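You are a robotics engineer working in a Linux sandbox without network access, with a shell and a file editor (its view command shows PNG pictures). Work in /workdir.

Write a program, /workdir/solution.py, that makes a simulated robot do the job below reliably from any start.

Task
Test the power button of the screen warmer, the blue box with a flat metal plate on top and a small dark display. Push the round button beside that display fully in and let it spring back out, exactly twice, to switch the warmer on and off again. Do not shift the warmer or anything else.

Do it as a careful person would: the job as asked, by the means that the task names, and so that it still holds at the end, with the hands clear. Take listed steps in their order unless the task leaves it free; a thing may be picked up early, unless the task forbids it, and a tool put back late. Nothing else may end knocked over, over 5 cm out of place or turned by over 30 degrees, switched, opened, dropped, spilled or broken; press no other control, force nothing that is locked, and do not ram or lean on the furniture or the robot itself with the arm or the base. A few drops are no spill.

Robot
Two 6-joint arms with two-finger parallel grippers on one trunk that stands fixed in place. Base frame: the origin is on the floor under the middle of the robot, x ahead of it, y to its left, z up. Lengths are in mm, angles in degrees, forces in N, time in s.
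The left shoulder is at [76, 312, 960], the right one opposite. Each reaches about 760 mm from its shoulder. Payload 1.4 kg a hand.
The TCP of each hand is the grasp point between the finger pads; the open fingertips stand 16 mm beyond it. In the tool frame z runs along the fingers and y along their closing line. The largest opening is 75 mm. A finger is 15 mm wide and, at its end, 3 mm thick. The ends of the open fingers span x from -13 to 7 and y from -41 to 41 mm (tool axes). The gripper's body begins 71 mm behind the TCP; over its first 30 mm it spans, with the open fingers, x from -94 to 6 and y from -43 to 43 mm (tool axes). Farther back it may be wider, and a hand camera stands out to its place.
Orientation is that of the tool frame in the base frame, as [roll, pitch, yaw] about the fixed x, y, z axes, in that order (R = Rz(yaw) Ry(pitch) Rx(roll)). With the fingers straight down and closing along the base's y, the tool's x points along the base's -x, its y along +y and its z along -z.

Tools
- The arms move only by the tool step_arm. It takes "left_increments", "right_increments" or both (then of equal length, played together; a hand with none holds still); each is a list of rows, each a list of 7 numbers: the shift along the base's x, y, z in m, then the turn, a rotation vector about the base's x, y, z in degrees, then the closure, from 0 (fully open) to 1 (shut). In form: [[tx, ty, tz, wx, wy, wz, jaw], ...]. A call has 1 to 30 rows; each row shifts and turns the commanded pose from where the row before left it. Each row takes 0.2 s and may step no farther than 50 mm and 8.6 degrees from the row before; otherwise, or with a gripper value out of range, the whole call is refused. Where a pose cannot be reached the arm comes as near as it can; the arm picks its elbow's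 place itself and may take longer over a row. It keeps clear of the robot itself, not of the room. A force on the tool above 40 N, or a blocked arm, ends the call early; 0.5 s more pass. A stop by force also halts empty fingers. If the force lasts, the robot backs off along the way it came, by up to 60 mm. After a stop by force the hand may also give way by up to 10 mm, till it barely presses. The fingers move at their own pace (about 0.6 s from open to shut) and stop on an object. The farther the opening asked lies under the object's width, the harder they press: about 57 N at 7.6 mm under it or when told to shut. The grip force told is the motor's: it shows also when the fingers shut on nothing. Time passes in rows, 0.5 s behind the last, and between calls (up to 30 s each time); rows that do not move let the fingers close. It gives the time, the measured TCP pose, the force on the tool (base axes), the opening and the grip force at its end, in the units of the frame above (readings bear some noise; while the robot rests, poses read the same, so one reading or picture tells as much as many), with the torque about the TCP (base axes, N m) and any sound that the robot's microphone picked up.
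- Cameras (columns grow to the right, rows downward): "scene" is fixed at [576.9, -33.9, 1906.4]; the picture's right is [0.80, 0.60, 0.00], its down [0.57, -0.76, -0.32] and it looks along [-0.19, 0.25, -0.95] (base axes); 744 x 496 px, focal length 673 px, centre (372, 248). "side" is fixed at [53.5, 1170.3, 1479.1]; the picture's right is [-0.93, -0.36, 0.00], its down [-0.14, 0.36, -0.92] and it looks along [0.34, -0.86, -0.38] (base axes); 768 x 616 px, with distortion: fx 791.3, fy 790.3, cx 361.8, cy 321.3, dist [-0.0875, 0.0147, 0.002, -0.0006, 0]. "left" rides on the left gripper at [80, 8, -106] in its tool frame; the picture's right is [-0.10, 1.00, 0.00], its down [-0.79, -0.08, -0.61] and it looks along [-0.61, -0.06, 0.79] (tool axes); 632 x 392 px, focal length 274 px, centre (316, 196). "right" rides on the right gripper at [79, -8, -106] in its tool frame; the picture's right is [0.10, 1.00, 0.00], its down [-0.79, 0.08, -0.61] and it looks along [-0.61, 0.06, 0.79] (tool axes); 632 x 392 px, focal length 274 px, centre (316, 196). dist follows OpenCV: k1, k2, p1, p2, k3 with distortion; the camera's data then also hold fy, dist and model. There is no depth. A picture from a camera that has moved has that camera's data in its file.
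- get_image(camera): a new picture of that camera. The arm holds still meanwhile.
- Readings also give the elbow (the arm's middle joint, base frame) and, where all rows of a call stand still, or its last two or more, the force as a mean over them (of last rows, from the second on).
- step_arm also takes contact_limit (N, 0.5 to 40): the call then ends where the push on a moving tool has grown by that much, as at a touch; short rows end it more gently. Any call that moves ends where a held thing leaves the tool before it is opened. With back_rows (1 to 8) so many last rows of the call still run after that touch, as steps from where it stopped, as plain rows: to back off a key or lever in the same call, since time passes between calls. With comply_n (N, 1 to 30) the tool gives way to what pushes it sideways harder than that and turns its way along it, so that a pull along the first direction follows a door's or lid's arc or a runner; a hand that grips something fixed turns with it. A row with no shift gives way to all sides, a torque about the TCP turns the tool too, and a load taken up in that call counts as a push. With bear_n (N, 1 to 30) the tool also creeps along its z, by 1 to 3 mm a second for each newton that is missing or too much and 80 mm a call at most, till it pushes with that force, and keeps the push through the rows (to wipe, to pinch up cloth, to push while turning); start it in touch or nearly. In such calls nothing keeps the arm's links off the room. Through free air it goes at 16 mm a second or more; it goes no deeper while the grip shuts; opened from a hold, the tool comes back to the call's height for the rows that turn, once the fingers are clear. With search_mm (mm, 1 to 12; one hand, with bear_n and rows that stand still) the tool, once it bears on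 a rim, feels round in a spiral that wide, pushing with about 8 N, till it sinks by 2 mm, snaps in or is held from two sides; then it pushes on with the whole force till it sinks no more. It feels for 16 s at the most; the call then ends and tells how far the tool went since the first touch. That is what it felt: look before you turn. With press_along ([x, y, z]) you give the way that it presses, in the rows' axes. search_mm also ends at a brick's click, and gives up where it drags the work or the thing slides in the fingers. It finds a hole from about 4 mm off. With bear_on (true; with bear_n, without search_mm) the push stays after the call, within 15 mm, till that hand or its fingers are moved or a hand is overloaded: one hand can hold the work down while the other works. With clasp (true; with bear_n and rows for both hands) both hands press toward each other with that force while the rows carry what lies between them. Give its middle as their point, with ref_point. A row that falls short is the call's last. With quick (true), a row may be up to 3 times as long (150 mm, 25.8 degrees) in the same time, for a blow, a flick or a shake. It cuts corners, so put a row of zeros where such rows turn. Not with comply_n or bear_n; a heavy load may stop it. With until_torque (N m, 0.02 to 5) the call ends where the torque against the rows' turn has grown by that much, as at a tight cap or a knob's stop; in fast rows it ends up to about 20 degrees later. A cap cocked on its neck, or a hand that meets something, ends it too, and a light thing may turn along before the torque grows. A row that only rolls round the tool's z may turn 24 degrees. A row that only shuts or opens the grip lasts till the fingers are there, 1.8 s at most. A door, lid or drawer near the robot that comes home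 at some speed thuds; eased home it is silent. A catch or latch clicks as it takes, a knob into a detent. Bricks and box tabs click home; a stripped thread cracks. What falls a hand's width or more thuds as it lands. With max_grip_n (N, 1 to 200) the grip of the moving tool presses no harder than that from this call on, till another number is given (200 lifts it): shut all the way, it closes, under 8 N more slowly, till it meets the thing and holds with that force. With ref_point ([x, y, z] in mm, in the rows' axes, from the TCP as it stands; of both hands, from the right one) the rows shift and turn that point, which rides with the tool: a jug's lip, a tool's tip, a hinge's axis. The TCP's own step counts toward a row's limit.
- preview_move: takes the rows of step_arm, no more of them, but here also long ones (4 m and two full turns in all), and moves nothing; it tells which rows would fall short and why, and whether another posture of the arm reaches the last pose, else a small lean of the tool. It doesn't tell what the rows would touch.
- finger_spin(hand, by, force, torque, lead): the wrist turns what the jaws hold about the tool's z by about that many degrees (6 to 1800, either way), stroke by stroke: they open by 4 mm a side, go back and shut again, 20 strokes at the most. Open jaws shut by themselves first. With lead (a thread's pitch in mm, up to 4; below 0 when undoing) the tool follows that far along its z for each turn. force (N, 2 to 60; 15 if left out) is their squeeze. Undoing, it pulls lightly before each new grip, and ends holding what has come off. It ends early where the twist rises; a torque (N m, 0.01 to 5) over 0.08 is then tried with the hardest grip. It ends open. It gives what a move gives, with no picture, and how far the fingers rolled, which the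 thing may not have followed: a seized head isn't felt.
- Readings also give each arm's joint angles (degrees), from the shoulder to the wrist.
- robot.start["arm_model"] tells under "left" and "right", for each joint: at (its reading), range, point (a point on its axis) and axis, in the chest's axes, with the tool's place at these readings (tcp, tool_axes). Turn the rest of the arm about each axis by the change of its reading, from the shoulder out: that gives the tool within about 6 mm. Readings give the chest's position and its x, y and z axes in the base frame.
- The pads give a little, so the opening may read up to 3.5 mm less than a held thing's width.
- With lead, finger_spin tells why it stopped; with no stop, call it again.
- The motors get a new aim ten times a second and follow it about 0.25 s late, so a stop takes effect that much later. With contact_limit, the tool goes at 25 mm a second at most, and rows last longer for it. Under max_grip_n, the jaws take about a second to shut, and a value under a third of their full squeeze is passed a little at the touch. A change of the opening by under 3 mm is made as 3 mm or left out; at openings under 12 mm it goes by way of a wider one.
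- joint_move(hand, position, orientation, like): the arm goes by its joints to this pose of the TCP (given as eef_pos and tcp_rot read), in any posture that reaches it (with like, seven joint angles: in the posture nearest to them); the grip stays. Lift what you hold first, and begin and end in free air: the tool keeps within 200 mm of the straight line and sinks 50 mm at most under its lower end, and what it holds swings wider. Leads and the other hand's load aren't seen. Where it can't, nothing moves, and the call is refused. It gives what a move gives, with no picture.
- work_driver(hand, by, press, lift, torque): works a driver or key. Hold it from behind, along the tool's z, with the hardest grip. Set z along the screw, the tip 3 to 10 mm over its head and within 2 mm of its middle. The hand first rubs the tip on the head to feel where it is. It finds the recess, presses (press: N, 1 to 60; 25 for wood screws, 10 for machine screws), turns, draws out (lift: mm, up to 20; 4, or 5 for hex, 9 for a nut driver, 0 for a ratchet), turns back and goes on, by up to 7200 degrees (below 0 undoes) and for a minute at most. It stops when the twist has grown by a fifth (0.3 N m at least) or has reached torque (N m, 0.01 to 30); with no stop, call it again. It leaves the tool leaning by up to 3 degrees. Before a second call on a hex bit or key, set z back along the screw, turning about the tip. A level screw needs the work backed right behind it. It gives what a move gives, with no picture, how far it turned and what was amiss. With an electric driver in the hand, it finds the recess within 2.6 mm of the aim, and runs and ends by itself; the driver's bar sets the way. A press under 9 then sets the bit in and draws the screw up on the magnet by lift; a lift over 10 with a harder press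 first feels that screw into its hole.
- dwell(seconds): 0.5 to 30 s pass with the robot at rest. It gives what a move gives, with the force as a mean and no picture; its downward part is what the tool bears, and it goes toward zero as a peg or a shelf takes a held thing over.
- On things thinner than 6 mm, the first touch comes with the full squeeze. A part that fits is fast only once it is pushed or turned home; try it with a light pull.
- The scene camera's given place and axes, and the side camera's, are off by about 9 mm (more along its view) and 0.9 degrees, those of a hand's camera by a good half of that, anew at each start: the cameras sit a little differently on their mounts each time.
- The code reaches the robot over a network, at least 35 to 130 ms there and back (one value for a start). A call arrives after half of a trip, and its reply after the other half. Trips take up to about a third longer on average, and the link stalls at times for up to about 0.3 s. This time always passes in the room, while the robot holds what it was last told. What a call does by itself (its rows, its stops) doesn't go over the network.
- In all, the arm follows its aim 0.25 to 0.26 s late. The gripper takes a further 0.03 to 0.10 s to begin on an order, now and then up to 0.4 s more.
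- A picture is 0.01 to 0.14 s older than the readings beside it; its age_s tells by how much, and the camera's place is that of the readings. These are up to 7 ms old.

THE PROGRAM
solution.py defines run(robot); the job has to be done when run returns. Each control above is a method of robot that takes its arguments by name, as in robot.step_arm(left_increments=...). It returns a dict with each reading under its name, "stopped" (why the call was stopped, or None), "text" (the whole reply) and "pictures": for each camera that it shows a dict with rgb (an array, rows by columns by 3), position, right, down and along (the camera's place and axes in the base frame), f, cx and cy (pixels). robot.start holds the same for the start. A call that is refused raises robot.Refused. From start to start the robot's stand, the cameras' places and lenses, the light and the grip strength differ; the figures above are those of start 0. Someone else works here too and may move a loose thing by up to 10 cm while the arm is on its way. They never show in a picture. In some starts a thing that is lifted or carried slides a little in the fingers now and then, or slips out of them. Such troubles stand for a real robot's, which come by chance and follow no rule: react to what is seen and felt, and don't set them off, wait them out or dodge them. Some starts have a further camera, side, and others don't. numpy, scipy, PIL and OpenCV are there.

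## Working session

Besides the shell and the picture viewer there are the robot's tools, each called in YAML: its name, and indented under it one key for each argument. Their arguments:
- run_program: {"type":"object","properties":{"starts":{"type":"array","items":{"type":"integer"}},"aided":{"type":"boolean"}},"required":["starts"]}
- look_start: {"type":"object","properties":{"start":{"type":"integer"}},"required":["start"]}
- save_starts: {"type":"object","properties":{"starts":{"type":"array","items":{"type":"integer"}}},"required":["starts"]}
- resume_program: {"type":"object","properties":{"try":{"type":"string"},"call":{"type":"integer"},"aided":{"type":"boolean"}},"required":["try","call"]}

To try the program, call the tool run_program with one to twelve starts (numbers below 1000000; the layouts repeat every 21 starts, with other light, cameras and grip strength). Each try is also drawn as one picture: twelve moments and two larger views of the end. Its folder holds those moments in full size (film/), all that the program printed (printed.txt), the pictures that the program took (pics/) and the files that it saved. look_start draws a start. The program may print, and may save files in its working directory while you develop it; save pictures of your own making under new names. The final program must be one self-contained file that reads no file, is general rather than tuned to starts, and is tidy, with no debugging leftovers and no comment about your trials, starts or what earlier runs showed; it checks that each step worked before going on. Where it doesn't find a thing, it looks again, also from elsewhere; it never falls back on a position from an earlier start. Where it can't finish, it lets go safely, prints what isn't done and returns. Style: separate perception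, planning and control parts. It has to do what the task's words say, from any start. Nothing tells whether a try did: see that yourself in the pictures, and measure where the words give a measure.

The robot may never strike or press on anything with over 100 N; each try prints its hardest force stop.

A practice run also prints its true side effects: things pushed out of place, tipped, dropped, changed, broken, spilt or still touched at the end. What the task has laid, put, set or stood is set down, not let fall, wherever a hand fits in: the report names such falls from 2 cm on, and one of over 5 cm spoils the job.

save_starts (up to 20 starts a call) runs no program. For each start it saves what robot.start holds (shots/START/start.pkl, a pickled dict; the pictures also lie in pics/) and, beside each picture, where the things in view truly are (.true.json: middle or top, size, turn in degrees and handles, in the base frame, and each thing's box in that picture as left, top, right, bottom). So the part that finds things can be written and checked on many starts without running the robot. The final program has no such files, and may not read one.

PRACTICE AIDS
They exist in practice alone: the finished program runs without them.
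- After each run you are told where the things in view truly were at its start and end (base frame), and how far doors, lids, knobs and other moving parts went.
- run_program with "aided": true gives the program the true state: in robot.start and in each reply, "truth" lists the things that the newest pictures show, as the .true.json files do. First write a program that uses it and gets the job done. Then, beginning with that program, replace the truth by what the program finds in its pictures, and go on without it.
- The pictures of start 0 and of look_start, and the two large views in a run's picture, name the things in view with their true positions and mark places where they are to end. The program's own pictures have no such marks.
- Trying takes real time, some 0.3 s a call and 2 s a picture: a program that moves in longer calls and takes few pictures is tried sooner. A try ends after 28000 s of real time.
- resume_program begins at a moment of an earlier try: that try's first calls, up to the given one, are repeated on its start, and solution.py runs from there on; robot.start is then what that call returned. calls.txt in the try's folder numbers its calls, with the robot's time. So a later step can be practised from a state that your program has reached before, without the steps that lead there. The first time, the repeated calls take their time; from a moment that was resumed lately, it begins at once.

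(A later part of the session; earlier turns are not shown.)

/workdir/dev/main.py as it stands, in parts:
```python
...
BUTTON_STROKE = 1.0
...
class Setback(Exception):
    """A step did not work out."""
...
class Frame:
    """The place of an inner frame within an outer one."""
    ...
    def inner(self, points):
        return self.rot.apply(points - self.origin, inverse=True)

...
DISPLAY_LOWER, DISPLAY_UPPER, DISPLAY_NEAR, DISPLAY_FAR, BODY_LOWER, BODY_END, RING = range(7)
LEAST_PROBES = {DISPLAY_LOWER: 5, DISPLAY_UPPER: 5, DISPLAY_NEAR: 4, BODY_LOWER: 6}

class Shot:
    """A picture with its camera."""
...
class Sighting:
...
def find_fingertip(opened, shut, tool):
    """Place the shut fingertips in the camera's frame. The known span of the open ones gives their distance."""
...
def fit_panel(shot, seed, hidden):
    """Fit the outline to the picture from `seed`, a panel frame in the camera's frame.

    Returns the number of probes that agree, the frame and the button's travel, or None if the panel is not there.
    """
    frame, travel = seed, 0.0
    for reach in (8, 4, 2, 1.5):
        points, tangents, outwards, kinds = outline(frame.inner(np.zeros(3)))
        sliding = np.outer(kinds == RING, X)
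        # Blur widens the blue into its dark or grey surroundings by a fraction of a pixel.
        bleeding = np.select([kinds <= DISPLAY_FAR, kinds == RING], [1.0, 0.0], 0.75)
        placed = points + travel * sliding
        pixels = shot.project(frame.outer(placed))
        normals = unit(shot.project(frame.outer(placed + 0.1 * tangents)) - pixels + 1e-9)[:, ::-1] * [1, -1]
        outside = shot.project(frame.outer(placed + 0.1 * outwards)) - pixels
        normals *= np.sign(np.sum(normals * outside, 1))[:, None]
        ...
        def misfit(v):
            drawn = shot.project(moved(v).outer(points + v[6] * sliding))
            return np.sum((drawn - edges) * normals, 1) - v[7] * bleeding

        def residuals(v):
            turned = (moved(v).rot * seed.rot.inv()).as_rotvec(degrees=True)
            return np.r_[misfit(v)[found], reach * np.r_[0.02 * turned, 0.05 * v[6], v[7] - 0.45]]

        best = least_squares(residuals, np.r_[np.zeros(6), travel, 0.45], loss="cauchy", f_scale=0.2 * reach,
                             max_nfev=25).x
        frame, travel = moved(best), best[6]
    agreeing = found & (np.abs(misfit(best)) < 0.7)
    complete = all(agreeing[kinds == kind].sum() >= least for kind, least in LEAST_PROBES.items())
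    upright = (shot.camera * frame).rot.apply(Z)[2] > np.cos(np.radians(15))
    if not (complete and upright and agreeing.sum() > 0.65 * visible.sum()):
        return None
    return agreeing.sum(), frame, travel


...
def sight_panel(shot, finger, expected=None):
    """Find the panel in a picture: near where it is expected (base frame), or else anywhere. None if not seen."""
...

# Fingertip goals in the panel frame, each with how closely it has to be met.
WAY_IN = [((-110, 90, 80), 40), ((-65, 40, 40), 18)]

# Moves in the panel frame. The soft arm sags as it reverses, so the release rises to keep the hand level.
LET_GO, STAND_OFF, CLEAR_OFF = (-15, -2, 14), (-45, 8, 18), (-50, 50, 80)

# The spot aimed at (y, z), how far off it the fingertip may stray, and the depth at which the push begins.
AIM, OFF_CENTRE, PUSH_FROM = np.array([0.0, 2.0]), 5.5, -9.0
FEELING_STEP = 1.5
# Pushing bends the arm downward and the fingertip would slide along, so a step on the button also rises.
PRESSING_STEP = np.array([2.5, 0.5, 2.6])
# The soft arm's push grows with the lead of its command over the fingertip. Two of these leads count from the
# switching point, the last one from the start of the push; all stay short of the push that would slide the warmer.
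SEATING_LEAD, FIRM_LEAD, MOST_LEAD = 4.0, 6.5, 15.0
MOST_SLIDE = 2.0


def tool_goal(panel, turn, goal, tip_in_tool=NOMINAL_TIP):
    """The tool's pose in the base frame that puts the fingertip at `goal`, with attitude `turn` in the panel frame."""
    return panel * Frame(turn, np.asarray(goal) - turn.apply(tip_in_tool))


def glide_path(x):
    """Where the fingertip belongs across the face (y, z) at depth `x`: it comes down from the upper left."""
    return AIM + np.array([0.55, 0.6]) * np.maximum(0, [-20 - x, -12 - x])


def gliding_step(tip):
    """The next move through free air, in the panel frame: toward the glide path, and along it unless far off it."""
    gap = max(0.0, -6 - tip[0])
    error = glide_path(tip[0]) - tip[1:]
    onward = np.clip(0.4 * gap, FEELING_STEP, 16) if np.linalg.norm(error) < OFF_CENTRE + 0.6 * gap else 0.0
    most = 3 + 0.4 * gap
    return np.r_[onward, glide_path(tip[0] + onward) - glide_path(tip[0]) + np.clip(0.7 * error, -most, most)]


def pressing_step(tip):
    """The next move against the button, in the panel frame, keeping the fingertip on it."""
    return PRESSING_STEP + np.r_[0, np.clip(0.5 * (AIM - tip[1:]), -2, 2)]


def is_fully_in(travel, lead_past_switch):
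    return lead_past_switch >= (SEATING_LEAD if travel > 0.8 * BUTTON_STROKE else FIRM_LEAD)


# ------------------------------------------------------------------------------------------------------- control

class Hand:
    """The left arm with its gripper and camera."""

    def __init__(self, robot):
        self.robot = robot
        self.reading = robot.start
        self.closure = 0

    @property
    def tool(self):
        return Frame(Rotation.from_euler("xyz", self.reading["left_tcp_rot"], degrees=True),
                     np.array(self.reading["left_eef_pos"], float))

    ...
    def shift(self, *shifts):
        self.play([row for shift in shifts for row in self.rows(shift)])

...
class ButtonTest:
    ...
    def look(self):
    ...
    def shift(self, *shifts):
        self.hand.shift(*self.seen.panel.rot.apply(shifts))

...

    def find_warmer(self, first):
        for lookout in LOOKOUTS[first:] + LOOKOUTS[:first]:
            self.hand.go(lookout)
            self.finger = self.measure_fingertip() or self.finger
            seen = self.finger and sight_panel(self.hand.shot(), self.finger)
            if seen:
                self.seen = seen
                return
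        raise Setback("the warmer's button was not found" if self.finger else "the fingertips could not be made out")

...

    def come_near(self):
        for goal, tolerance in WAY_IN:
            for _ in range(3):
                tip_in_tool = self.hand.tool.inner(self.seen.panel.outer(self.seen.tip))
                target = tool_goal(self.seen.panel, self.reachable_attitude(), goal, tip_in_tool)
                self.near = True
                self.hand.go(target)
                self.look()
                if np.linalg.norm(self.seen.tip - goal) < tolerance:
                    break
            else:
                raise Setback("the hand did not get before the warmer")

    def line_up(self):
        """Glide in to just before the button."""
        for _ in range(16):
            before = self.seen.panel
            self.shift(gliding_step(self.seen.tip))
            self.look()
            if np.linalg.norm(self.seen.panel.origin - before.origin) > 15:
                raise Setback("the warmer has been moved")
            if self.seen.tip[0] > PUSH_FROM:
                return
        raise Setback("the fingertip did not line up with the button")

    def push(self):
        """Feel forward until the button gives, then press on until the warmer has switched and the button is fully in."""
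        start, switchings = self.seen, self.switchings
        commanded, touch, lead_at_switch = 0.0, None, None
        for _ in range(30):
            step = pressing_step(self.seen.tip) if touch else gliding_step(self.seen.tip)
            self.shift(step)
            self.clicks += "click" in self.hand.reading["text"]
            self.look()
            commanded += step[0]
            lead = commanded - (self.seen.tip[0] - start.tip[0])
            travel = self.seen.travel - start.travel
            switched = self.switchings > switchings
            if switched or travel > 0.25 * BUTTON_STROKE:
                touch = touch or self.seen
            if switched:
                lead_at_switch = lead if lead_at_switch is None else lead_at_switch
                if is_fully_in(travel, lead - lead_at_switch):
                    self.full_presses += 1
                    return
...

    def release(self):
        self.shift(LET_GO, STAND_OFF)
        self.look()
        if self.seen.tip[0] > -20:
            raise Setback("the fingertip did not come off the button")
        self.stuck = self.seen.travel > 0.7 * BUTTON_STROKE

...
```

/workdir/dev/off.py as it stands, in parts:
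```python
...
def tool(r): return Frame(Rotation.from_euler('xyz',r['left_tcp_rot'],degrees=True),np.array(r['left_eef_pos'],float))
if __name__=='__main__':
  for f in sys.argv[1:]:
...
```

View /workdir/pics/a.png

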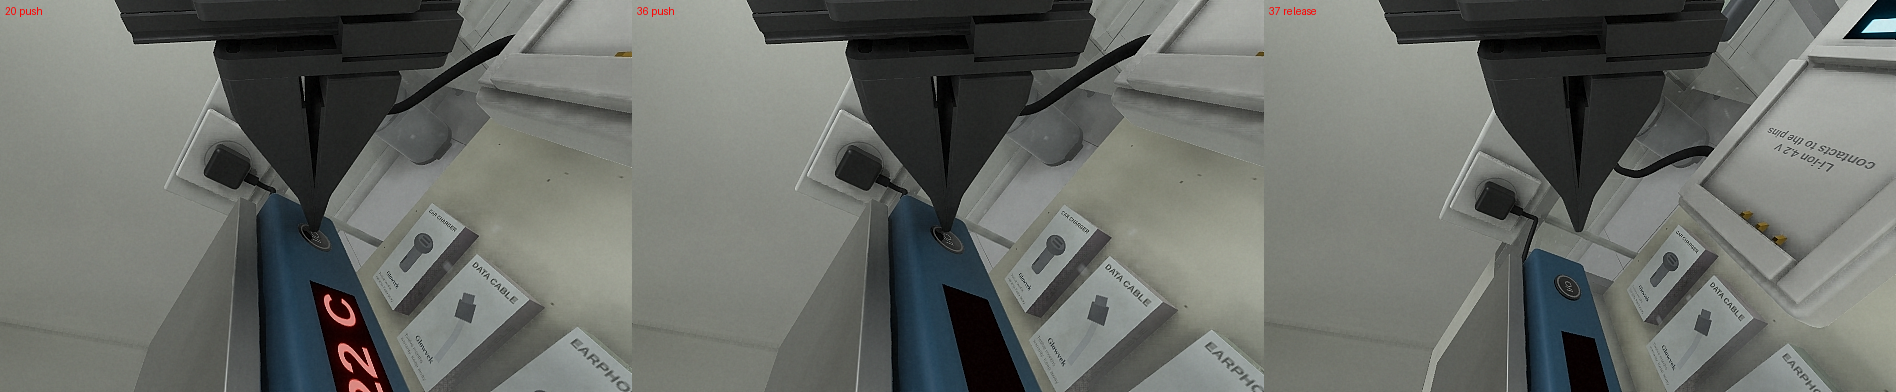

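```bash
cd /workdir; python - <<'EOF'
s=open('dev/main.py').read()
def rep(a,b):
    global s
    assert s.count(a)==1,(s.count(a),a)
    s=s.replace(a,b)
rep('LEAST_PROBES = {DISPLAY_LOWER: 5, DISPLAY_UPPER: 5, DISPLAY_NEAR: 4, BODY_LOWER: 6}',
    'LEAST_PROBES = {DISPLAY_LOWER: 4, DISPLAY_UPPER: 4, DISPLAY_NEAR: 4, BODY_LOWER: 6, RING: 12}')
rep('''    frame, travel = seed, 0.0
    for reach in (8, 4, 2, 1.5):
''','''    frame, travel = seed, BUTTON_STROKE / 2
    for reach, button_stiffness in ((8, 2), (4, 2), (2.5, 0.1), (1.5, 0.1)):
''')
rep('''            return np.r_[misfit(v)[found], reach * np.r_[0.02 * turned, 0.05 * v[6], v[7] - 0.45]]
''','''            priors = np.r_[0.02 * turned, button_stiffness * (v[6] - BUTTON_STROKE / 2), v[7] - 0.45]
            return np.r_[misfit(v)[found], reach * priors]
''')
rep('''    if not (complete and upright and agreeing.sum() > 0.65 * visible.sum()):
''','''    if not (complete and upright and agreeing.sum() > 0.7 * visible.sum()):
''')
a=s.index('# Fingertip goals in the panel frame'); b=s.index('def tool_goal')
s=s[:a]+'''# Fingertip goals in the panel frame, each with how closely it has to be met.
WAY_IN = [((-110, 90, 80), 40), ((-65, 42, 38), 18)]

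# The spot aimed at (y, z), how far off it the fingertip may be, and the depth from which it is ready to press.
AIM, OFF_CENTRE, READY_DEPTH = np.array([0.0, 1.5]), 3.5, -7.5
# The depth of the tracked point when the leading corner of the fingertips meets the button.
TOUCH_DEPTH = -3.2

# Pushing bends the soft arm downward and the fingertip would slide along, so a move against the button also rises.
PRESSING_WAY = np.array([1.0, 0.2, 1.05])
# The push grows with the lead of the command over the fingertip; it stays well short of sliding the warmer.
STROKE_LEAD, FURTHER_LEAD, MOST_LEAD = 7.0, 2.5, 13.0
MOST_SLIDE = 4.0

# Moves in the panel frame. The arm sags as it reverses, so letting go rises to keep the hand level.
LET_GO, STAND_OFF, CLEAR_OFF = (-15, -2, 14), (-45, 16, 18), (-50, 50, 80)


'''+s[b:]
a=s.index('def glide_path'); b=s.index('# ------------------------------------------------------------------------------------------------------- control')
s=s[:a]+'''def glide_path(x):
    """Where the fingertip belongs across the face (y, z) at depth `x`: it comes down from the upper left."""
    return AIM + np.array([0.85, 0.65]) * np.maximum(0, [-20 - x, -12 - x])


def is_ready(tip):
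    return tip[0] > READY_DEPTH and np.linalg.norm(tip[1:] - AIM) < OFF_CENTRE


def gliding_step(tip):
    """The next move through free air, in the panel frame: toward the glide path, and along it unless far off it."""
    gap = max(0.0, READY_DEPTH - tip[0])
    error = glide_path(tip[0]) - tip[1:]
    onward = min(1.5 + 0.35 * gap, 16) if np.linalg.norm(error) < OFF_CENTRE + 0.7 * gap else 0.0
    most = 3 + 0.4 * gap
    return np.r_[onward, glide_path(tip[0] + onward) - glide_path(tip[0]) + np.clip(0.7 * error, -most, most)]


def centring(tip):
    return np.r_[0, np.clip(0.5 * (AIM - tip[1:]), -2, 2)]


def stroke(tip):
    """Up to the button and on in one go, so that it passes its switching point without wavering."""
    return [max(0.0, TOUCH_DEPTH - tip[0]) * X + centring(tip), STROKE_LEAD * PRESSING_WAY]


def further_push(tip):
    return [FURTHER_LEAD * PRESSING_WAY + centring(tip)]


def is_at_stop(travel, travel_before):
    """The button is all the way in when it shows its whole stroke and a harder push took it no farther."""
    return travel > 0.8 * BUTTON_STROKE and travel - travel_before < 0.15 * BUTTON_STROKE


'''+s[b:]
a=s.index('    def line_up(self):'); b=s.index('    def release(self')
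s=s[:a]+'''    def line_up(self):
        """Glide in to just before the button."""
        for _ in range(20):
            before = self.seen.panel
            self.shift(gliding_step(self.seen.tip))
            self.look()
            if np.linalg.norm(self.seen.panel.origin - before.origin) > 15:
                raise Setback("the warmer has been moved")
            if is_ready(self.seen.tip):
                return
        raise Setback("the fingertip did not line up with the button")

    def push(self):
        """Press until the warmer has switched and the button is at its stop."""
        start, switchings = self.seen, self.switchings
        moves, commanded, travel = stroke(start.tip), 0.0, 0.0
        while commanded - (self.seen.tip[0] - start.tip[0]) < MOST_LEAD:
            self.shift(*moves)
            self.clicks += "click" in self.hand.reading["text"]
            self.look()
            commanded += sum(move[0] for move in moves)
            travel_before, travel = travel, self.seen.travel - start.travel
            if start.panel.inner(self.seen.panel.origin)[0] > MOST_SLIDE:
                print("The warmer began to give way, so the push was ended.")
                return
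            if self.switchings > switchings and is_at_stop(travel, travel_before):
                self.full_presses += 1
                return
            moves = further_push(self.seen.tip)

'''+s[b:]
open('dev/main.py','w').write(s)
EOF
cat > dev/marg.py <<'EOF'
"""offline replay: margins of the fit on logged pictures, optionally degraded"""
import sys, pickle, glob, types, numpy as np, cv2
from multiprocessing import Pool
src=open('dev/main.py').read().replace("    complete = all(","    STAT.append((np.bincount(kinds[agreeing],minlength=7),np.bincount(kinds[visible],minlength=7)))\n    complete = all(").replace("    return agreeing.sum(), frame, travel","    OK.append(STAT[-1])\n    return agreeing.sum(), frame, travel")
m=types.ModuleType('m'); sys.modules['m']=m; m.STAT=[]; m.OK=[]; exec(src,m.__dict__)
def tool(r): return m.Frame(m.Rotation.from_euler('xyz',r['left_tcp_rot'],degrees=True),np.array(r['left_eef_pos'],float))
def degrade(p,blur,noise,gain,rng):
    im=p['rgb'].astype(np.float32)
    if blur: im=cv2.GaussianBlur(im,(0,0),blur)
    im=im*np.array(gain,np.float32)+rng.normal(0,noise,im.shape)
    return dict(p,rgb=np.clip(im,0,255).astype(np.uint8))
def one(a):
    f,deg=a; rng=np.random.default_rng(0)
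    log=pickle.load(open(f,'rb')); S=lambda e:m.Shot(degrade(e['pic'],*deg,rng))
    fg=m.find_fingertip(S(log[0]),S(log[1]),tool(log[1]['reading']))
    if fg is None: return f,None,[]
    prev=None; out=[]
    for i,e in enumerate(log[2:],2):
        if not e['tag']: continue
        m.OK.clear(); v=m.sight_panel(S(e),fg,prev)
        b=[x for x in e['truth'] or [] if x['name']=='button']
        if v: prev=v.panel; st=max(m.OK,key=lambda s:s[0].sum())
        out.append((i,e['tag'],v and dict(tip=v.tip,tr=v.travel,lit=v.lit,ag=st[0],vis=st[1]),b[0]['now'] if b else None))
    return f,fg.point,out
if __name__=='__main__':
    np.set_printoptions(suppress=True,precision=2,linewidth=200)
    files=sorted(sum((glob.glob(g) for g in sys.argv[2:]),[]))
    base=None
    for deg in [(0,0,(1,1,1))]+eval(sys.argv[1]):
        with Pool(8) as p: res=p.map(one,[(f,deg) for f in files])
        base=base or res
        print('==',deg,'finger fails',[r[0] for r in res if r[1] is None],'finger shift',max([np.linalg.norm(r[1]-b[1]) for r,b in zip(res,base) if r[1] is not None]+[0]).round(2))
        for tag in ('find_warmer','come_near','line_up','push','release'):
            A=[(r[0],x,y) for r,b in zip(res,base) for x,y in zip(r[2],b[2]) if x[1]==tag]
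            G=[(f,x,y) for f,x,y in A if x[2]]
            if not G: print('  ',tag,'none'); continue
            te=[x[2]['tr']-x[3] for f,x,y in G if x[3] is not None] or [0]
            B=[(x,y) for f,x,y in G if y[2]]
            print(f'   {tag:11s} n {len(A)} miss {len(A)-len(G)} min agree',np.min([x[2]['ag'] for f,x,y in G],0),'support %.2f'%min(x[2]['ag'].sum()/x[2]['vis'].sum() for f,x,y in G),'trav err %.2f..%.2f'%(min(te),max(te)),'tip dev',np.max([abs(x[2]['tip']-y[2]['tip']) for x,y in B],0),'lit flips',sum(x[2]['lit']!=y[2]['lit'] for x,y in B),[(f[5:-8],x[0]) for f,x,y in A if not x[2]][:4])
EOF
nproc; time python dev/marg.py '[(0.7,3,(1,1,1)),(1.2,3,(1,1,1)),(0.3,5,(0.6,0.6,0.6)),(0.3,2,(1.2,1,0.8)),(0.3,2,(0.85,1,1.2)),(0.3,2,(1.5,1.5,1.5))]' 'runs/010_*/log.pkl' 'runs/008_*/log.pkl' 'runs/009_start[34]/log.pkl'
```

```text
2
== (0, 0, (1, 1, 1)) finger fails [] finger shift 0.0
   find_warmer n 13 miss 0 min agree [14 14 10 10 48 12 32] support 0.97 trav err -0.63..0.05 tip dev [0. 0. 0.] lit flips 0 []
   come_near   n 26 miss 0 min agree [10 11 10  0 23 12 36] support 1.00 trav err -0.15..0.08 tip dev [0. 0. 0.] lit flips 0 []
   line_up     n 165 miss 0 min agree [ 6  7 10  0 20  5 32] support 1.00 trav err -0.04..0.14 tip dev [0. 0. 0.] lit flips 0 []
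   push        n 239 miss 0 min agree [ 9  9 10  0 22  2 27] support 1.00 trav err -0.07..0.17 tip dev [0. 0. 0.] lit flips 0 []
   release     n 62 miss 0 min agree [ 7  8 10  0 21  4 28] support 0.99 trav err -0.03..0.13 tip dev [0. 0. 0.] lit flips 0 []
== (0.7, 3, (1, 1, 1)) finger fails [] finger shift 0.23
   find_warmer n 13 miss 0 min agree [14 14 10 10 42 10 23] support 0.88 trav err -0.62..0.65 tip dev [12.25  3.03  6.34] lit flips 0 []
   come_near   n 26 miss 0 min agree [10 11 10  0 22 10 31] support 0.93 trav err -0.30..0.12 tip dev [2.7  0.45 1.78] lit flips 0 []
   line_up     n 165 miss 0 min agree [ 6  7 10  0 15  3 33] support 0.90 trav err -0.11..0.29 tip dev [0.97 0.5  0.64] lit flips 0 []
   push        n 239 miss 0 min agree [ 9  9 10  0 15  1 26] support 0.89 trav err -0.10..0.25 tip dev [0.62 0.71 0.54] lit flips 0 []
   release     n 62 miss 0 min agree [ 7  8 10  0 14  1 27] support 0.87 trav err -0.11..0.30 tip dev [0.82 0.91 0.72] lit flips 0 []
== (1.2, 3, (1, 1, 1)) finger fails [] finger shift 0.48
   find_warmer n 13 miss 1 min agree [14 14 10 10 37  9 14] support 0.76 trav err -1.15..1.46 tip dev [29.86  5.8  13.78] lit flips 0 [('010_start12', 2)]
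   come_near   n 26 miss 0 min agree [10 11  9  0 17  6 19] support 0.76 trav err -0.63..0.23 tip dev [7.2  2.61 4.59] lit flips 0 []
   line_up     n 165 miss 0 min agree [ 6  7 10  0 11  3 26] support 0.81 trav err -0.28..0.43 tip dev [2.29 1.24 1.47] lit flips 0 []
   push        n 239 miss 0 min agree [ 9  9 10  0 11  1 13] support 0.73 trav err -0.19..0.44 tip dev [1.07 1.28 1.  ] lit flips 0 []
   release     n 62 miss 0 min agree [ 7  8 10  0 12  1 20] support 0.81 trav err -0.18..0.39 tip dev [2.   1.81 1.36] lit flips 0 []
== (0.3, 5, (0.6, 0.6, 0.6)) finger fails [] finger shift 0.17
   find_warmer n 13 miss 0 min agree [14 14 10 10 30  7 23] support 0.76 trav err -0.70..1.11 tip dev [ 9.45  6.   14.39] lit flips 0 []
   come_near   n 26 miss 0 min agree [10 11 10  0 14  7 31] support 0.82 trav err -0.36..0.26 tip dev [4.15 0.98 2.51] lit flips 0 []
   line_up     n 165 miss 0 min agree [ 6  7 10  0  9  2 32] support 0.82 trav err -0.17..0.57 tip dev [1.07 0.93 0.89] lit flips 0 []
   push        n 239 miss 0 min agree [ 9  9 10  0 10  0 24] support 0.80 trav err -0.15..0.45 tip dev [1.27 2.07 1.17] lit flips 0 []
   release     n 62 miss 1 min agree [ 7  8 10  0 10  0 23] support 0.81 trav err -0.16..0.53 tip dev [1.22 2.2  1.63] lit flips 0 [('008_start1', 21)]
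== (0.3, 2, (1.2, 1, 0.8)) finger fails [] finger shift 0.03
   find_warmer none
   come_near none
   line_up none
   push none
   release none
== (0.3, 2, (0.85, 1, 1.2)) finger fails [] finger shift 0.05
   find_warmer n 13 miss 10 min agree [14 14 10 10 41  9 35] support 0.92 trav err -2.28..-0.54 tip dev [15.52  5.45 25.36] lit flips 0 [('008_start0', 2), ('009_start4', 2), ('010_start10', 2), ('010_start12', 2)]
   come_near   n 26 miss 8 min agree [13 13 10  0 15  2 26] support 0.87 trav err -2.06..-0.32 tip dev [ 7.61  5.9  13.38] lit flips 0 [('010_start13', 3), ('010_start13', 4), ('010_start15', 3), ('010_start15', 4)]
   line_up     n 165 miss 34 min agree [ 6  7  8  0  8  0 26] support 0.82 trav err -1.37..0.46 tip dev [2.86 2.25 3.86] lit flips 1 [('008_start2', 7), ('008_start2', 24), ('008_start2', 25), ('008_start2', 26)]
   push        n 239 miss 34 min agree [ 5  7  9  0  6  0 21] support 0.75 trav err -0.76..0.24 tip dev [1.67 1.95 1.14] lit flips 0 [('008_start2', 10), ('008_start2', 11), ('008_start2', 12), ('008_start2', 13)]
   release     n 62 miss 7 min agree [ 7  8 10  0  6  0 25] support 0.76 trav err -0.80..0.20 tip dev [2.56 2.22 4.18] lit flips 0 [('009_start4', 25), ('010_start13', 19), ('010_start13', 34), ('010_start22', 21)]
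== (0.3, 2, (1.5, 1.5, 1.5)) finger fails [] finger shift 0.04
   find_warmer n 13 miss 0 min agree [14 14 10 10 46 12 33] support 0.98 trav err -0.64..0.12 tip dev [3.47 1.28 1.39] lit flips 0 []
   come_near   n 26 miss 0 min agree [10 11 10  0 23 12 36] support 0.99 trav err -0.17..0.11 tip dev [1.3  0.21 0.66] lit flips 0 []
   line_up     n 165 miss 0 min agree [ 6  7 10  0 20  4 32] support 0.99 trav err -0.04..0.14 tip dev [0.3  0.2  0.15] lit flips 0 []
   push        n 239 miss 0 min agree [ 9  9 10  0 22  2 27] support 0.98 trav err -0.07..0.20 tip dev [0.23 0.22 0.16] lit flips 0 []
   release     n 62 miss 0 min agree [ 7  8 10  0 21  4 28] support 0.98 trav err -0.04..0.15 tip dev [0.42 0.26 0.25] lit flips 0 []
real	5m7.954s
user	9m24.519s
sys	0m2.970s
```

```bash
cd /workdir && cat dev/main.py
```

```text
"""Test the screen warmer's power button: push it fully in and let it out again, exactly twice.

The left hand's camera sees both the shut fingertips and the warmer's front panel, so the fingertip is steered
relative to the button by sight. The arm's own readings serve only to carry a sighting over to the next picture.

Panel frame: origin on the front face in the middle of the button, x into the face, y to the left, z up.
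Lengths are in mm and angles in degrees.
"""
from dataclasses import dataclass
from itertools import product

import cv2
import numpy as np
from scipy import ndimage
from scipy.optimize import least_squares
from scipy.spatial.transform import Rotation

X, Y, Z = np.eye(3)

# The warmer's front, in the panel frame.
BODY_RIGHT, BODY_LEFT, BODY_BOTTOM, BODY_TOP, BODY_FILLET = -32.0, 168.0, -22.0, 16.0, 4.0
DISPLAY_RIGHT, DISPLAY_LEFT, DISPLAY_HALF_HEIGHT, DISPLAY_PROUD = 33.0, 79.0, 11.0, 0.3
BUTTON_RADIUS, RING_RADIUS, RING_PROUD = 10.0, 8.0, 1.45
BUTTON_STROKE = 1.0

# The fingers, in the tool frame: the corner of the shut pair that the camera sees, and how far apart the open ends are.
NOMINAL_TIP = np.array([6.0, 0.0, 16.0])
OPEN_SPAN = 78.0


class Setback(Exception):
    """A step did not work out."""


def unit(v):
    return v / np.linalg.norm(v, axis=-1, keepdims=True)


@dataclass
class Frame:
    """The place of an inner frame within an outer one."""
    rot: Rotation
    origin: np.ndarray

    def outer(self, points):
        return self.rot.apply(points) + self.origin

    def inner(self, points):
        return self.rot.apply(points - self.origin, inverse=True)

    def inverse(self):
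        return Frame(self.rot.inv(), self.inner(np.zeros(3)))

    def __mul__(self, other):
        return Frame(self.rot * other.rot, self.outer(other.origin))


# ---------------------------------------------------------------------------------------------------- perception

DISPLAY_LOWER, DISPLAY_UPPER, DISPLAY_NEAR, DISPLAY_FAR, BODY_LOWER, BODY_END, RING = range(7)
LEAST_PROBES = {DISPLAY_LOWER: 4, DISPLAY_UPPER: 4, DISPLAY_NEAR: 4, BODY_LOWER: 6, RING: 12}


class Shot:
    """A picture with its camera."""

    def __init__(self, picture):
        self.rgb = np.asarray(picture["rgb"], np.float32)
        self.focal = float(picture["f"])
        self.centre = np.array([picture["cx"], picture["cy"]], float) - 0.5
        axes = np.array([picture["right"], picture["down"], picture["along"]], float)
        self.camera = Frame(Rotation.from_matrix(axes.T), np.array(picture["position"], float))

    def project(self, points):
        return self.centre + self.focal * points[..., :2] / np.maximum(points[..., 2:], 1e-3)

    def ray(self, pixels):
        flat = (pixels - self.centre) / self.focal
        return np.concatenate([flat, np.ones(flat.shape[:-1] + (1,))], -1)

    def shows(self, pixels, hidden):
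        size = np.array(self.rgb.shape[1::-1])
        return (pixels > 4).all(-1) & (pixels < size - 5).all(-1) & (sample(hidden, pixels) < 0.01)


@dataclass
class Fingertip:
    point: np.ndarray  # in the camera's frame
    hidden: np.ndarray  # the pixels that the shut fingers cover


@dataclass
class Sighting:
    panel: Frame  # in the base frame
    tip: np.ndarray  # in the panel frame
    travel: float  # how far the button is in
    lit: bool


def sample(image, pixels):
    return ndimage.map_coordinates(image, [pixels[..., 1], pixels[..., 0]], order=1, mode="nearest")


def finger_end(grey, background, guess, ahead):
    """The pixel of the foremost point of a dark finger that one picture shows near `guess` and the other does not."""
    zoom, half = 4, 45
    middle = np.round(guess)

    def window(image):
        patch = cv2.getRectSubPix(image, (2 * half + 1, 2 * half + 1), tuple(map(float, middle)))
        return cv2.resize(patch, None, fx=zoom, fy=zoom, interpolation=cv2.INTER_CUBIC)

    front, behind = window(grey), window(background)
    covered = front < 0.65 * behind
    if covered.sum() < 40 * zoom ** 2:
        return None
    tone = np.median(front[covered])
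    labels, count = ndimage.label((front < (behind + tone) / 2) & (behind > 1.5 * tone))
    if count == 0:
        return None
    largest = labels == 1 + np.argmax(np.bincount(labels.ravel())[1:])
    pixels = (np.argwhere(largest)[:, ::-1] + 0.5) / zoom - 0.5 - half + middle
    along = pixels @ ahead
    end = np.sort(along)[-6:].mean()
    cap = pixels[along > end - 2].mean(0)
    return cap + ahead * (end - cap @ ahead)


def find_fingertip(opened, shut, tool):
    """Place the shut fingertips in the camera's frame. The known span of the open ones gives their distance."""
    mount = shut.camera.inverse() * tool
    expected = mount.outer(NOMINAL_TIP + np.outer([0, -0.5, 0.5], OPEN_SPAN * Y))
    guesses = shut.project(expected)
    across = unit(guesses[2] - guesses[1])
    ahead = np.array([across[1], -across[0]])
    grey_open, grey_shut = opened.rgb.mean(2), shut.rgb.mean(2)
    ends = [finger_end(grey_shut, grey_open, guesses[0], ahead)]
    ends += [finger_end(grey_open, grey_shut, guess, ahead) for guess in guesses[1:]]
    if any(end is None for end in ends):
        return None
    spread = shut.ray(np.array(ends)) * expected[:, 2:] / expected[0, 2]
    depth = OPEN_SPAN / np.linalg.norm(spread[2] - spread[1])
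    point = depth * spread[0]
    off_middle = np.linalg.norm(point - depth * spread[1:].mean(0))
    if off_middle > 3 or np.linalg.norm(point - expected[0]) > 30:
        return None
    spine = ends[0] - np.outer(np.arange(8, 30), ahead)
    labels, _ = ndimage.label(grey_shut < 1.6 * np.median(sample(grey_shut, spine)))
    columns, rows = np.round(spine).astype(int).T
    fingers = np.isin(labels, labels[rows, columns]) & (labels > 0)
    return Fingertip(point, ndimage.binary_dilation(fingers, iterations=3).astype(np.float32))


def outline(eye):
    """Probes along the panel's edges as seen from `eye`: points, tangents, outward directions and kinds."""
    parts = []

    def add(kind, points, tangent, outward):
        parts.append((points, np.broadcast_to(tangent, points.shape), np.broadcast_to(outward, points.shape),
                      np.full(len(points), kind)))

    def add_rounded(kind, axis, tangent, outward):
        grazing = unit(np.cross(axis - eye, tangent))
        grazing *= np.sign(grazing @ (outward - X))[:, None]
        add(kind, axis + BODY_FILLET * grazing, tangent, grazing)

    x, h, r = -DISPLAY_PROUD, DISPLAY_HALF_HEIGHT, BODY_FILLET
    for kind, side in ((DISPLAY_LOWER, -1), (DISPLAY_UPPER, 1)):
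        add(kind, np.linspace([x, DISPLAY_RIGHT + 2.5, side * h], [x, DISPLAY_LEFT - 2.5, side * h], 14), Y, side * Z)
    for kind, y, side in ((DISPLAY_NEAR, DISPLAY_RIGHT, -1), (DISPLAY_FAR, DISPLAY_LEFT, 1)):
        add(kind, np.linspace([x, y, 2.5 - h], [x, y, h - 2.5], 10), Z, side * Y)
    z = BODY_BOTTOM + r
    add_rounded(BODY_LOWER, np.linspace([r, BODY_RIGHT + 5, z], [r, BODY_LEFT - 5, z], 48), Y, -Z)
    for y, side in ((BODY_RIGHT + r, -1), (BODY_LEFT - r, 1)):
        if side * (y - eye[1]) > 0:
            add_rounded(BODY_END, np.linspace([r, y, z + 1], [r, y, BODY_TOP], 12), Z, side * Y)
    angles = np.linspace(0, 2 * np.pi, 36, endpoint=False)
    radial = np.outer(np.cos(angles), Y) + np.outer(np.sin(angles), Z)
    add(RING, RING_RADIUS * radial - RING_PROUD * X, np.cross(X, radial), radial)
    return [np.concatenate(column) for column in zip(*parts)]


def locate_edges(shot, pixels, normals, kinds, reach):
    """For each probe, the pixel of its kind of edge within `reach` along its normal, and whether there is one."""
    step = 0.25
    offsets = np.arange(-reach - 3, reach + 3 + step / 2, step)
    lines = pixels[:, None] + normals[:, None] * offsets[:, None]
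    sideways = 0.8 * (normals[:, ::-1] * [1, -1])[:, None]
    strips = np.stack([lines - sideways, lines, lines + sideways])
    red, blue = (sample(shot.rgb[..., channel], strips).mean(0) for channel in (0, 2))

    def derivative(profiles, order):
        return ndimage.gaussian_filter1d(profiles, 0.8 / step, axis=1, order=order, mode="nearest") / step ** order

    response = np.select([kinds[:, None] <= DISPLAY_FAR, kinds[:, None] == RING],
                         [derivative(blue, 1), -derivative(red, 2)], -derivative(blue - red, 1))
    peaks = (response == ndimage.maximum_filter1d(response, 3, axis=1)) & (np.abs(offsets) <= reach)
    best = np.clip((response * peaks * np.exp(-0.5 * (offsets / (1.2 * reach)) ** 2)).argmax(1), 1, len(offsets) - 2)
    probes = np.arange(len(pixels))
    before, peak, after = (response[probes, best + k] for k in (-1, 0, 1))
    fraction = np.clip(0.5 * (before - after) / np.minimum(before - 2 * peak + after, -1e-6), -1, 1)
    return pixels + normals * (offsets[best] + step * fraction)[:, None], peaks[probes, best] & (peak > 3)


def fit_panel(shot, seed, hidden):
    """Fit the outline to the picture from `seed`, a panel frame in the camera's frame.

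    Returns the number of probes that agree, the frame and the button's travel, or None if the panel is not there.
    """
    frame, travel = seed, BUTTON_STROKE / 2
    for reach, button_stiffness in ((8, 2), (4, 2), (2.5, 0.1), (1.5, 0.1)):
        points, tangents, outwards, kinds = outline(frame.inner(np.zeros(3)))
        sliding = np.outer(kinds == RING, X)
        # Blur widens the blue into its dark or grey surroundings by a fraction of a pixel.
        bleeding = np.select([kinds <= DISPLAY_FAR, kinds == RING], [1.0, 0.0], 0.75)
        placed = points + travel * sliding
        pixels = shot.project(frame.outer(placed))
        normals = unit(shot.project(frame.outer(placed + 0.1 * tangents)) - pixels + 1e-9)[:, ::-1] * [1, -1]
        outside = shot.project(frame.outer(placed + 0.1 * outwards)) - pixels
        normals *= np.sign(np.sum(normals * outside, 1))[:, None]
        edges, found = locate_edges(shot, pixels, normals, kinds, reach)
        visible = shot.shows(pixels, hidden)
        found &= visible
        if found.sum() < 20:
            return None

        def moved(v, start=frame):
            return Frame(Rotation.from_rotvec(v[:3] / 100) * start.rot, start.origin + v[3:6])

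        def misfit(v):
            drawn = shot.project(moved(v).outer(points + v[6] * sliding))
            return np.sum((drawn - edges) * normals, 1) - v[7] * bleeding

        def residuals(v):
            turned = (moved(v).rot * seed.rot.inv()).as_rotvec(degrees=True)
            priors = np.r_[0.02 * turned, button_stiffness * (v[6] - BUTTON_STROKE / 2), v[7] - 0.45]
            return np.r_[misfit(v)[found], reach * priors]

        best = least_squares(residuals, np.r_[np.zeros(6), travel, 0.45], loss="cauchy", f_scale=0.2 * reach,
                             max_nfev=25).x
        frame, travel = moved(best), best[6]
    agreeing = found & (np.abs(misfit(best)) < 0.7)
    complete = all(agreeing[kinds == kind].sum() >= least for kind, least in LEAST_PROBES.items())
    upright = (shot.camera * frame).rot.apply(Z)[2] > np.cos(np.radians(15))
    if not (complete and upright and agreeing.sum() > 0.7 * visible.sum()):
        return None
    return agreeing.sum(), frame, travel


def button_candidates(shot, blue):
    """Where the button might be, in the camera's frame: dark oval holes in the blue, ranged by their width."""
    brightness = shot.rgb.max(2)
    labels, _ = ndimage.label(ndimage.binary_fill_holes(blue) & ~blue)
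    for label in np.flatnonzero(np.bincount(labels.ravel()) > 25)[1:]:
        hole = labels == label
        if np.median(brightness[hole]) > np.median(brightness[ndimage.binary_dilation(hole, iterations=4) & blue]):
            continue
        rays = unit(shot.ray(np.argwhere(hole)[:, ::-1]))
        half_width = 2 * np.sqrt(np.linalg.eigvalsh(np.cov(rays.T))[-1])
        yield unit(rays.mean(0)) * BUTTON_RADIUS / half_width


def panel_seeds(shot, hidden):
    """For each button candidate, the upright panel frame whose blue face and display match the picture best."""
    red, green, blue = cv2.GaussianBlur(shot.rgb, (0, 0), 0.7).transpose(2, 0, 1)
    mask = (blue - red > 0.25 * blue + 3) & (green > red) & (blue > 0.97 * green)
    blueness = cv2.GaussianBlur(mask.astype(np.float32), (0, 0), 1)
    y, z = (grid.ravel() for grid in np.mgrid[BODY_RIGHT - 10:DISPLAY_LEFT + 10:3, BODY_BOTTOM - 7:BODY_TOP + 2:3])
    points = np.outer(y, Y) + np.outer(z, Z)
    display = (y > DISPLAY_RIGHT) & (y < DISPLAY_LEFT) & (np.abs(z) < DISPLAY_HALF_HEIGHT)
    beyond = (y < BODY_RIGHT) | (z < BODY_BOTTOM)
    face = ~display & ~beyond & (np.hypot(y, z) > BUTTON_RADIUS)

    def match(frame):
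        pixels = shot.project(frame.outer(points))
        visible, values = shot.shows(pixels, hidden), sample(blueness, pixels)
        if min((part & visible).sum() for part in (face, display, beyond)) < 25:
            return 0
        return values[face & visible].mean() - 0.7 * values[display & visible].mean() - 0.3 * values[beyond & visible].mean()

    for button in button_candidates(shot, mask):
        bearing = np.degrees(np.arctan2(*shot.camera.rot.apply(button)[1::-1]))
        turns = [shot.camera.rot.inv() * Rotation.from_euler("xz", [lean, bearing + yaw], degrees=True)
                 for yaw, lean in product(range(-72, 73, 6), (-6, -3, 0, 3, 6))]
        frames = (Frame(turn, scale * button + turn.apply(X)) for turn in turns for scale in (0.84, 0.92, 1, 1.08, 1.16))
        best = max(frames, key=match)
        if match(best) > 0.55:
            yield best


def display_is_lit(shot, frame, hidden):
    y, z = (grid.ravel() for grid in np.mgrid[DISPLAY_RIGHT + 2:DISPLAY_LEFT - 2:0.7, -9:9:0.7])
    pixels = shot.project(frame.outer(np.outer(y, Y) + np.outer(z, Z)))
    pixels = pixels[shot.shows(pixels, hidden)]
    red, blue = (sample(shot.rgb[..., channel], pixels) for channel in (0, 2))
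    return bool(np.mean((red > 110) & (red > blue + 30)) > 0.03)


def sight_panel(shot, finger, expected=None):
    """Find the panel in a picture: near where it is expected (base frame), or else anywhere. None if not seen."""
    fit = expected and fit_panel(shot, shot.camera.inverse() * expected, finger.hidden)
    if not fit:
        fits = (fit_panel(shot, seed, finger.hidden) for seed in panel_seeds(shot, finger.hidden))
        fit = max(filter(None, fits), key=lambda candidate: candidate[0], default=None)
    if not fit:
        return None
    _, frame, travel = fit
    return Sighting(shot.camera * frame, frame.inner(finger.point), travel, display_is_lit(shot, frame, finger.hidden))


# ------------------------------------------------------------------------------------------------------ planning

def attitude(pitch, yaw, roll=0):
    """The fingers swung forward from straight down by `pitch`, headed `yaw` to the left and rolled about themselves."""
    return Rotation.from_euler("ZYZ", [yaw, 180 - pitch, roll], degrees=True)


# Poses high over the counter, from which the hand's camera looks across it.
LOOKOUTS = [Frame(attitude(pitch, yaw), np.array(place, float)) for place, pitch, yaw in (
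    ((440, 240, 1090), 48, -20), ((420, 160, 1120), 35, -10), ((420, 300, 1120), 40, 15), ((440, 100, 1110), 45, -40))]

# Attitudes in the panel frame. The hand slants down over what lies before the warmer, one corner of the fingertips
# leads, and the camera looks at the button from the display's side. The later ones reach farther.
PRESS_ATTITUDES = [attitude(54, -20, 80), attitude(55, -27, 80), attitude(56, -33, 85), attitude(59, -34, 88)]
SPARE_REACHES = (30, 20, 10)

# Fingertip goals in the panel frame, each with how closely it has to be met.
WAY_IN = [((-110, 90, 80), 40), ((-65, 42, 38), 18)]

# The spot aimed at (y, z), how far off it the fingertip may be, and the depth from which it is ready to press.
AIM, OFF_CENTRE, READY_DEPTH = np.array([0.0, 1.5]), 3.5, -7.5
# The depth of the tracked point when the leading corner of the fingertips meets the button.
TOUCH_DEPTH = -3.2

# Pushing bends the soft arm downward and the fingertip would slide along, so a move against the button also rises.
PRESSING_WAY = np.array([1.0, 0.2, 1.05])
# The push grows with the lead of the command over the fingertip; it stays well short of sliding the warmer.
STROKE_LEAD, FURTHER_LEAD, MOST_LEAD = 7.0, 2.5, 13.0
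MOST_SLIDE = 4.0

# Moves in the panel frame. The arm sags as it reverses, so letting go rises to keep the hand level.
LET_GO, STAND_OFF, CLEAR_OFF = (-15, -2, 14), (-45, 16, 18), (-50, 50, 80)


def tool_goal(panel, turn, goal, tip_in_tool=NOMINAL_TIP):
    """The tool's pose in the base frame that puts the fingertip at `goal`, with attitude `turn` in the panel frame."""
    return panel * Frame(turn, np.asarray(goal) - turn.apply(tip_in_tool))


def glide_path(x):
    """Where the fingertip belongs across the face (y, z) at depth `x`: it comes down from the upper left."""
    return AIM + np.array([0.85, 0.65]) * np.maximum(0, [-20 - x, -12 - x])


def is_ready(tip):
    return tip[0] > READY_DEPTH and np.linalg.norm(tip[1:] - AIM) < OFF_CENTRE


def gliding_step(tip):
    """The next move through free air, in the panel frame: toward the glide path, and along it unless far off it."""
    gap = max(0.0, READY_DEPTH - tip[0])
    error = glide_path(tip[0]) - tip[1:]
    onward = min(1.5 + 0.35 * gap, 16) if np.linalg.norm(error) < OFF_CENTRE + 0.7 * gap else 0.0
    most = 3 + 0.4 * gap
    return np.r_[onward, glide_path(tip[0] + onward) - glide_path(tip[0]) + np.clip(0.7 * error, -most, most)]


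def centring(tip):
    return np.r_[0, np.clip(0.5 * (AIM - tip[1:]), -2, 2)]


def stroke(tip):
    """Up to the button and on in one go, so that it passes its switching point without wavering."""
    return [max(0.0, TOUCH_DEPTH - tip[0]) * X + centring(tip), STROKE_LEAD * PRESSING_WAY]


def further_push(tip):
    return [FURTHER_LEAD * PRESSING_WAY + centring(tip)]


def is_at_stop(travel, travel_before):
    """The button is all the way in when it shows its whole stroke and a harder push took it no farther."""
    return travel > 0.8 * BUTTON_STROKE and travel - travel_before < 0.15 * BUTTON_STROKE


# ------------------------------------------------------------------------------------------------------- control

class Hand:
    """The left arm with its gripper and camera."""

    def __init__(self, robot):
        self.robot = robot
        self.reading = robot.start
        self.closure = 0

    @property
    def tool(self):
        return Frame(Rotation.from_euler("xyz", self.reading["left_tcp_rot"], degrees=True),
                     np.array(self.reading["left_eef_pos"], float))

    def rows(self, shift, turn=np.zeros(3), pace=20):
        count = int(max(1, np.ceil(np.linalg.norm(shift) / pace), np.ceil(np.linalg.norm(turn) / 5)))
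        return [[*map(float, shift / 1000 / count), *map(float, turn / count), self.closure]] * count

    def rows_to(self, goal, pace):
        return self.rows(goal.origin - self.tool.origin, (goal.rot * self.tool.rot.inv()).as_rotvec(degrees=True), pace)

    def play(self, rows, settle=2):
        rows = rows + self.rows(np.zeros(3)) * settle
        for first in range(0, len(rows), 30):
            try:
                self.reading = self.robot.step_arm(left_increments=rows[first:first + 30])
            except self.robot.Refused as refusal:
                raise Setback(f"a move was refused ({refusal})") from refusal
            if self.reading["stopped"]:
                raise Setback(f"the arm was stopped ({self.reading['stopped']})")

    def shift(self, *shifts):
        self.play([row for shift in shifts for row in self.rows(shift)])

    def go(self, goal):
        self.play(self.rows_to(goal, pace=30))

    def reaches(self, goal):
        return "every row is in reach" in self.robot.preview_move(left_increments=self.rows_to(goal, 45)[:30])["text"]

    def set_closure(self, closure):
        if closure != self.closure:
            self.closure = closure
            self.play([], settle=5)

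    def shot(self):
        return Shot(self.robot.get_image(camera="left")["pictures"]["left"])


class ButtonTest:
    PRESSES = 2
    ATTEMPTS = 4

    def __init__(self, robot):
        self.hand = Hand(robot)
        self.finger = None
        self.seen = None
        self.near = False
        self.display_states = []
        self.clicks = 0
        self.full_presses = 0
        self.stuck = False

    @property
    def switchings(self):
        return max(len(self.display_states) - 1, self.clicks)

    @property
    def pending(self):
        return self.switchings < self.PRESSES and not self.stuck

    def look(self):
        for _ in range(2):
            seen = sight_panel(self.hand.shot(), self.finger, self.seen.panel)
            if seen:
                self.seen = seen
                if self.display_states[-1:] != [seen.lit]:
                    self.display_states.append(seen.lit)
                return
        raise Setback("the warmer's panel was lost from view")

    def shift(self, *shifts):
        self.hand.shift(*self.seen.panel.rot.apply(shifts))

    def measure_fingertip(self):
        self.hand.set_closure(0)
        opened = self.hand.shot()
        self.hand.set_closure(1)
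        return find_fingertip(opened, self.hand.shot(), self.hand.tool)

    def find_warmer(self, first):
        for lookout in LOOKOUTS[first:] + LOOKOUTS[:first]:
            self.hand.go(lookout)
            self.finger = self.measure_fingertip() or self.finger
            seen = self.finger and sight_panel(self.hand.shot(), self.finger)
            if seen:
                self.seen = seen
                return
        raise Setback("the warmer's button was not found" if self.finger else "the fingertips could not be made out")

    def reachable_attitude(self):
        for spare, turn in product(SPARE_REACHES, PRESS_ATTITUDES):
            if self.hand.reaches(tool_goal(self.seen.panel, turn, (spare, 0, 12))):
                return turn
        raise Setback("the button is out of reach")

    def come_near(self):
        for goal, tolerance in WAY_IN:
            for _ in range(3):
                tip_in_tool = self.hand.tool.inner(self.seen.panel.outer(self.seen.tip))
                target = tool_goal(self.seen.panel, self.reachable_attitude(), goal, tip_in_tool)
                self.near = True
                self.hand.go(target)
                self.look()
                if np.linalg.norm(self.seen.tip - goal) < tolerance:
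                    break
            else:
                raise Setback("the hand did not get before the warmer")

    def line_up(self):
        """Glide in to just before the button."""
        for _ in range(20):
            before = self.seen.panel
            self.shift(gliding_step(self.seen.tip))
            self.look()
            if np.linalg.norm(self.seen.panel.origin - before.origin) > 15:
                raise Setback("the warmer has been moved")
            if is_ready(self.seen.tip):
                return
        raise Setback("the fingertip did not line up with the button")

    def push(self):
        """Press until the warmer has switched and the button is at its stop."""
        start, switchings = self.seen, self.switchings
        moves, commanded, travel = stroke(start.tip), 0.0, 0.0
        while commanded - (self.seen.tip[0] - start.tip[0]) < MOST_LEAD:
            self.shift(*moves)
            self.clicks += "click" in self.hand.reading["text"]
            self.look()
            commanded += sum(move[0] for move in moves)
            travel_before, travel = travel, self.seen.travel - start.travel
            if start.panel.inner(self.seen.panel.origin)[0] > MOST_SLIDE:
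                print("The warmer began to give way, so the push was ended.")
                return
            if self.switchings > switchings and is_at_stop(travel, travel_before):
                self.full_presses += 1
                return
            moves = further_push(self.seen.tip)

    def release(self):
        self.shift(LET_GO, STAND_OFF)
        self.look()
        if self.seen.tip[0] > -20:
            raise Setback("the fingertip did not come off the button")
        self.stuck = self.seen.travel > 0.7 * BUTTON_STROKE

    def clear_off(self):
        if self.near:
            self.near = False
            try:
                self.shift(LET_GO, CLEAR_OFF)
            except Setback as setback:
                print(f"While clearing off, {setback}.")

    def attempt(self, number):
        self.find_warmer(number % len(LOOKOUTS))
        self.come_near()
        for _ in range(self.PRESSES + 1):
            if self.pending:
                self.line_up()
                self.push()
                self.release()

    def carry_out(self):
        for number in range(self.ATTEMPTS):
            try:
                self.attempt(number)
            except Setback as setback:
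                print(f"Setback: {setback}.")
            finally:
                self.clear_off()
            if not self.pending:
                return

    def report(self):
        faults = []
        if self.switchings != self.PRESSES:
            faults.append(f"the warmer switched {self.switchings} times instead of {self.PRESSES}")
        if self.full_presses < self.switchings:
            faults.append(f"only {self.full_presses} of the presses were seen to go fully in")
        if self.stuck:
            faults.append("the button did not spring back out")
        if self.display_states[-1:] == [True]:
            faults.append("the warmer is still on")
        print("Not done: " + "; ".join(faults) + "." if faults else "Done: the warmer was switched on and off again.")


def run(robot):
    test = ButtonTest(robot)
    test.carry_out()
    test.report()
```

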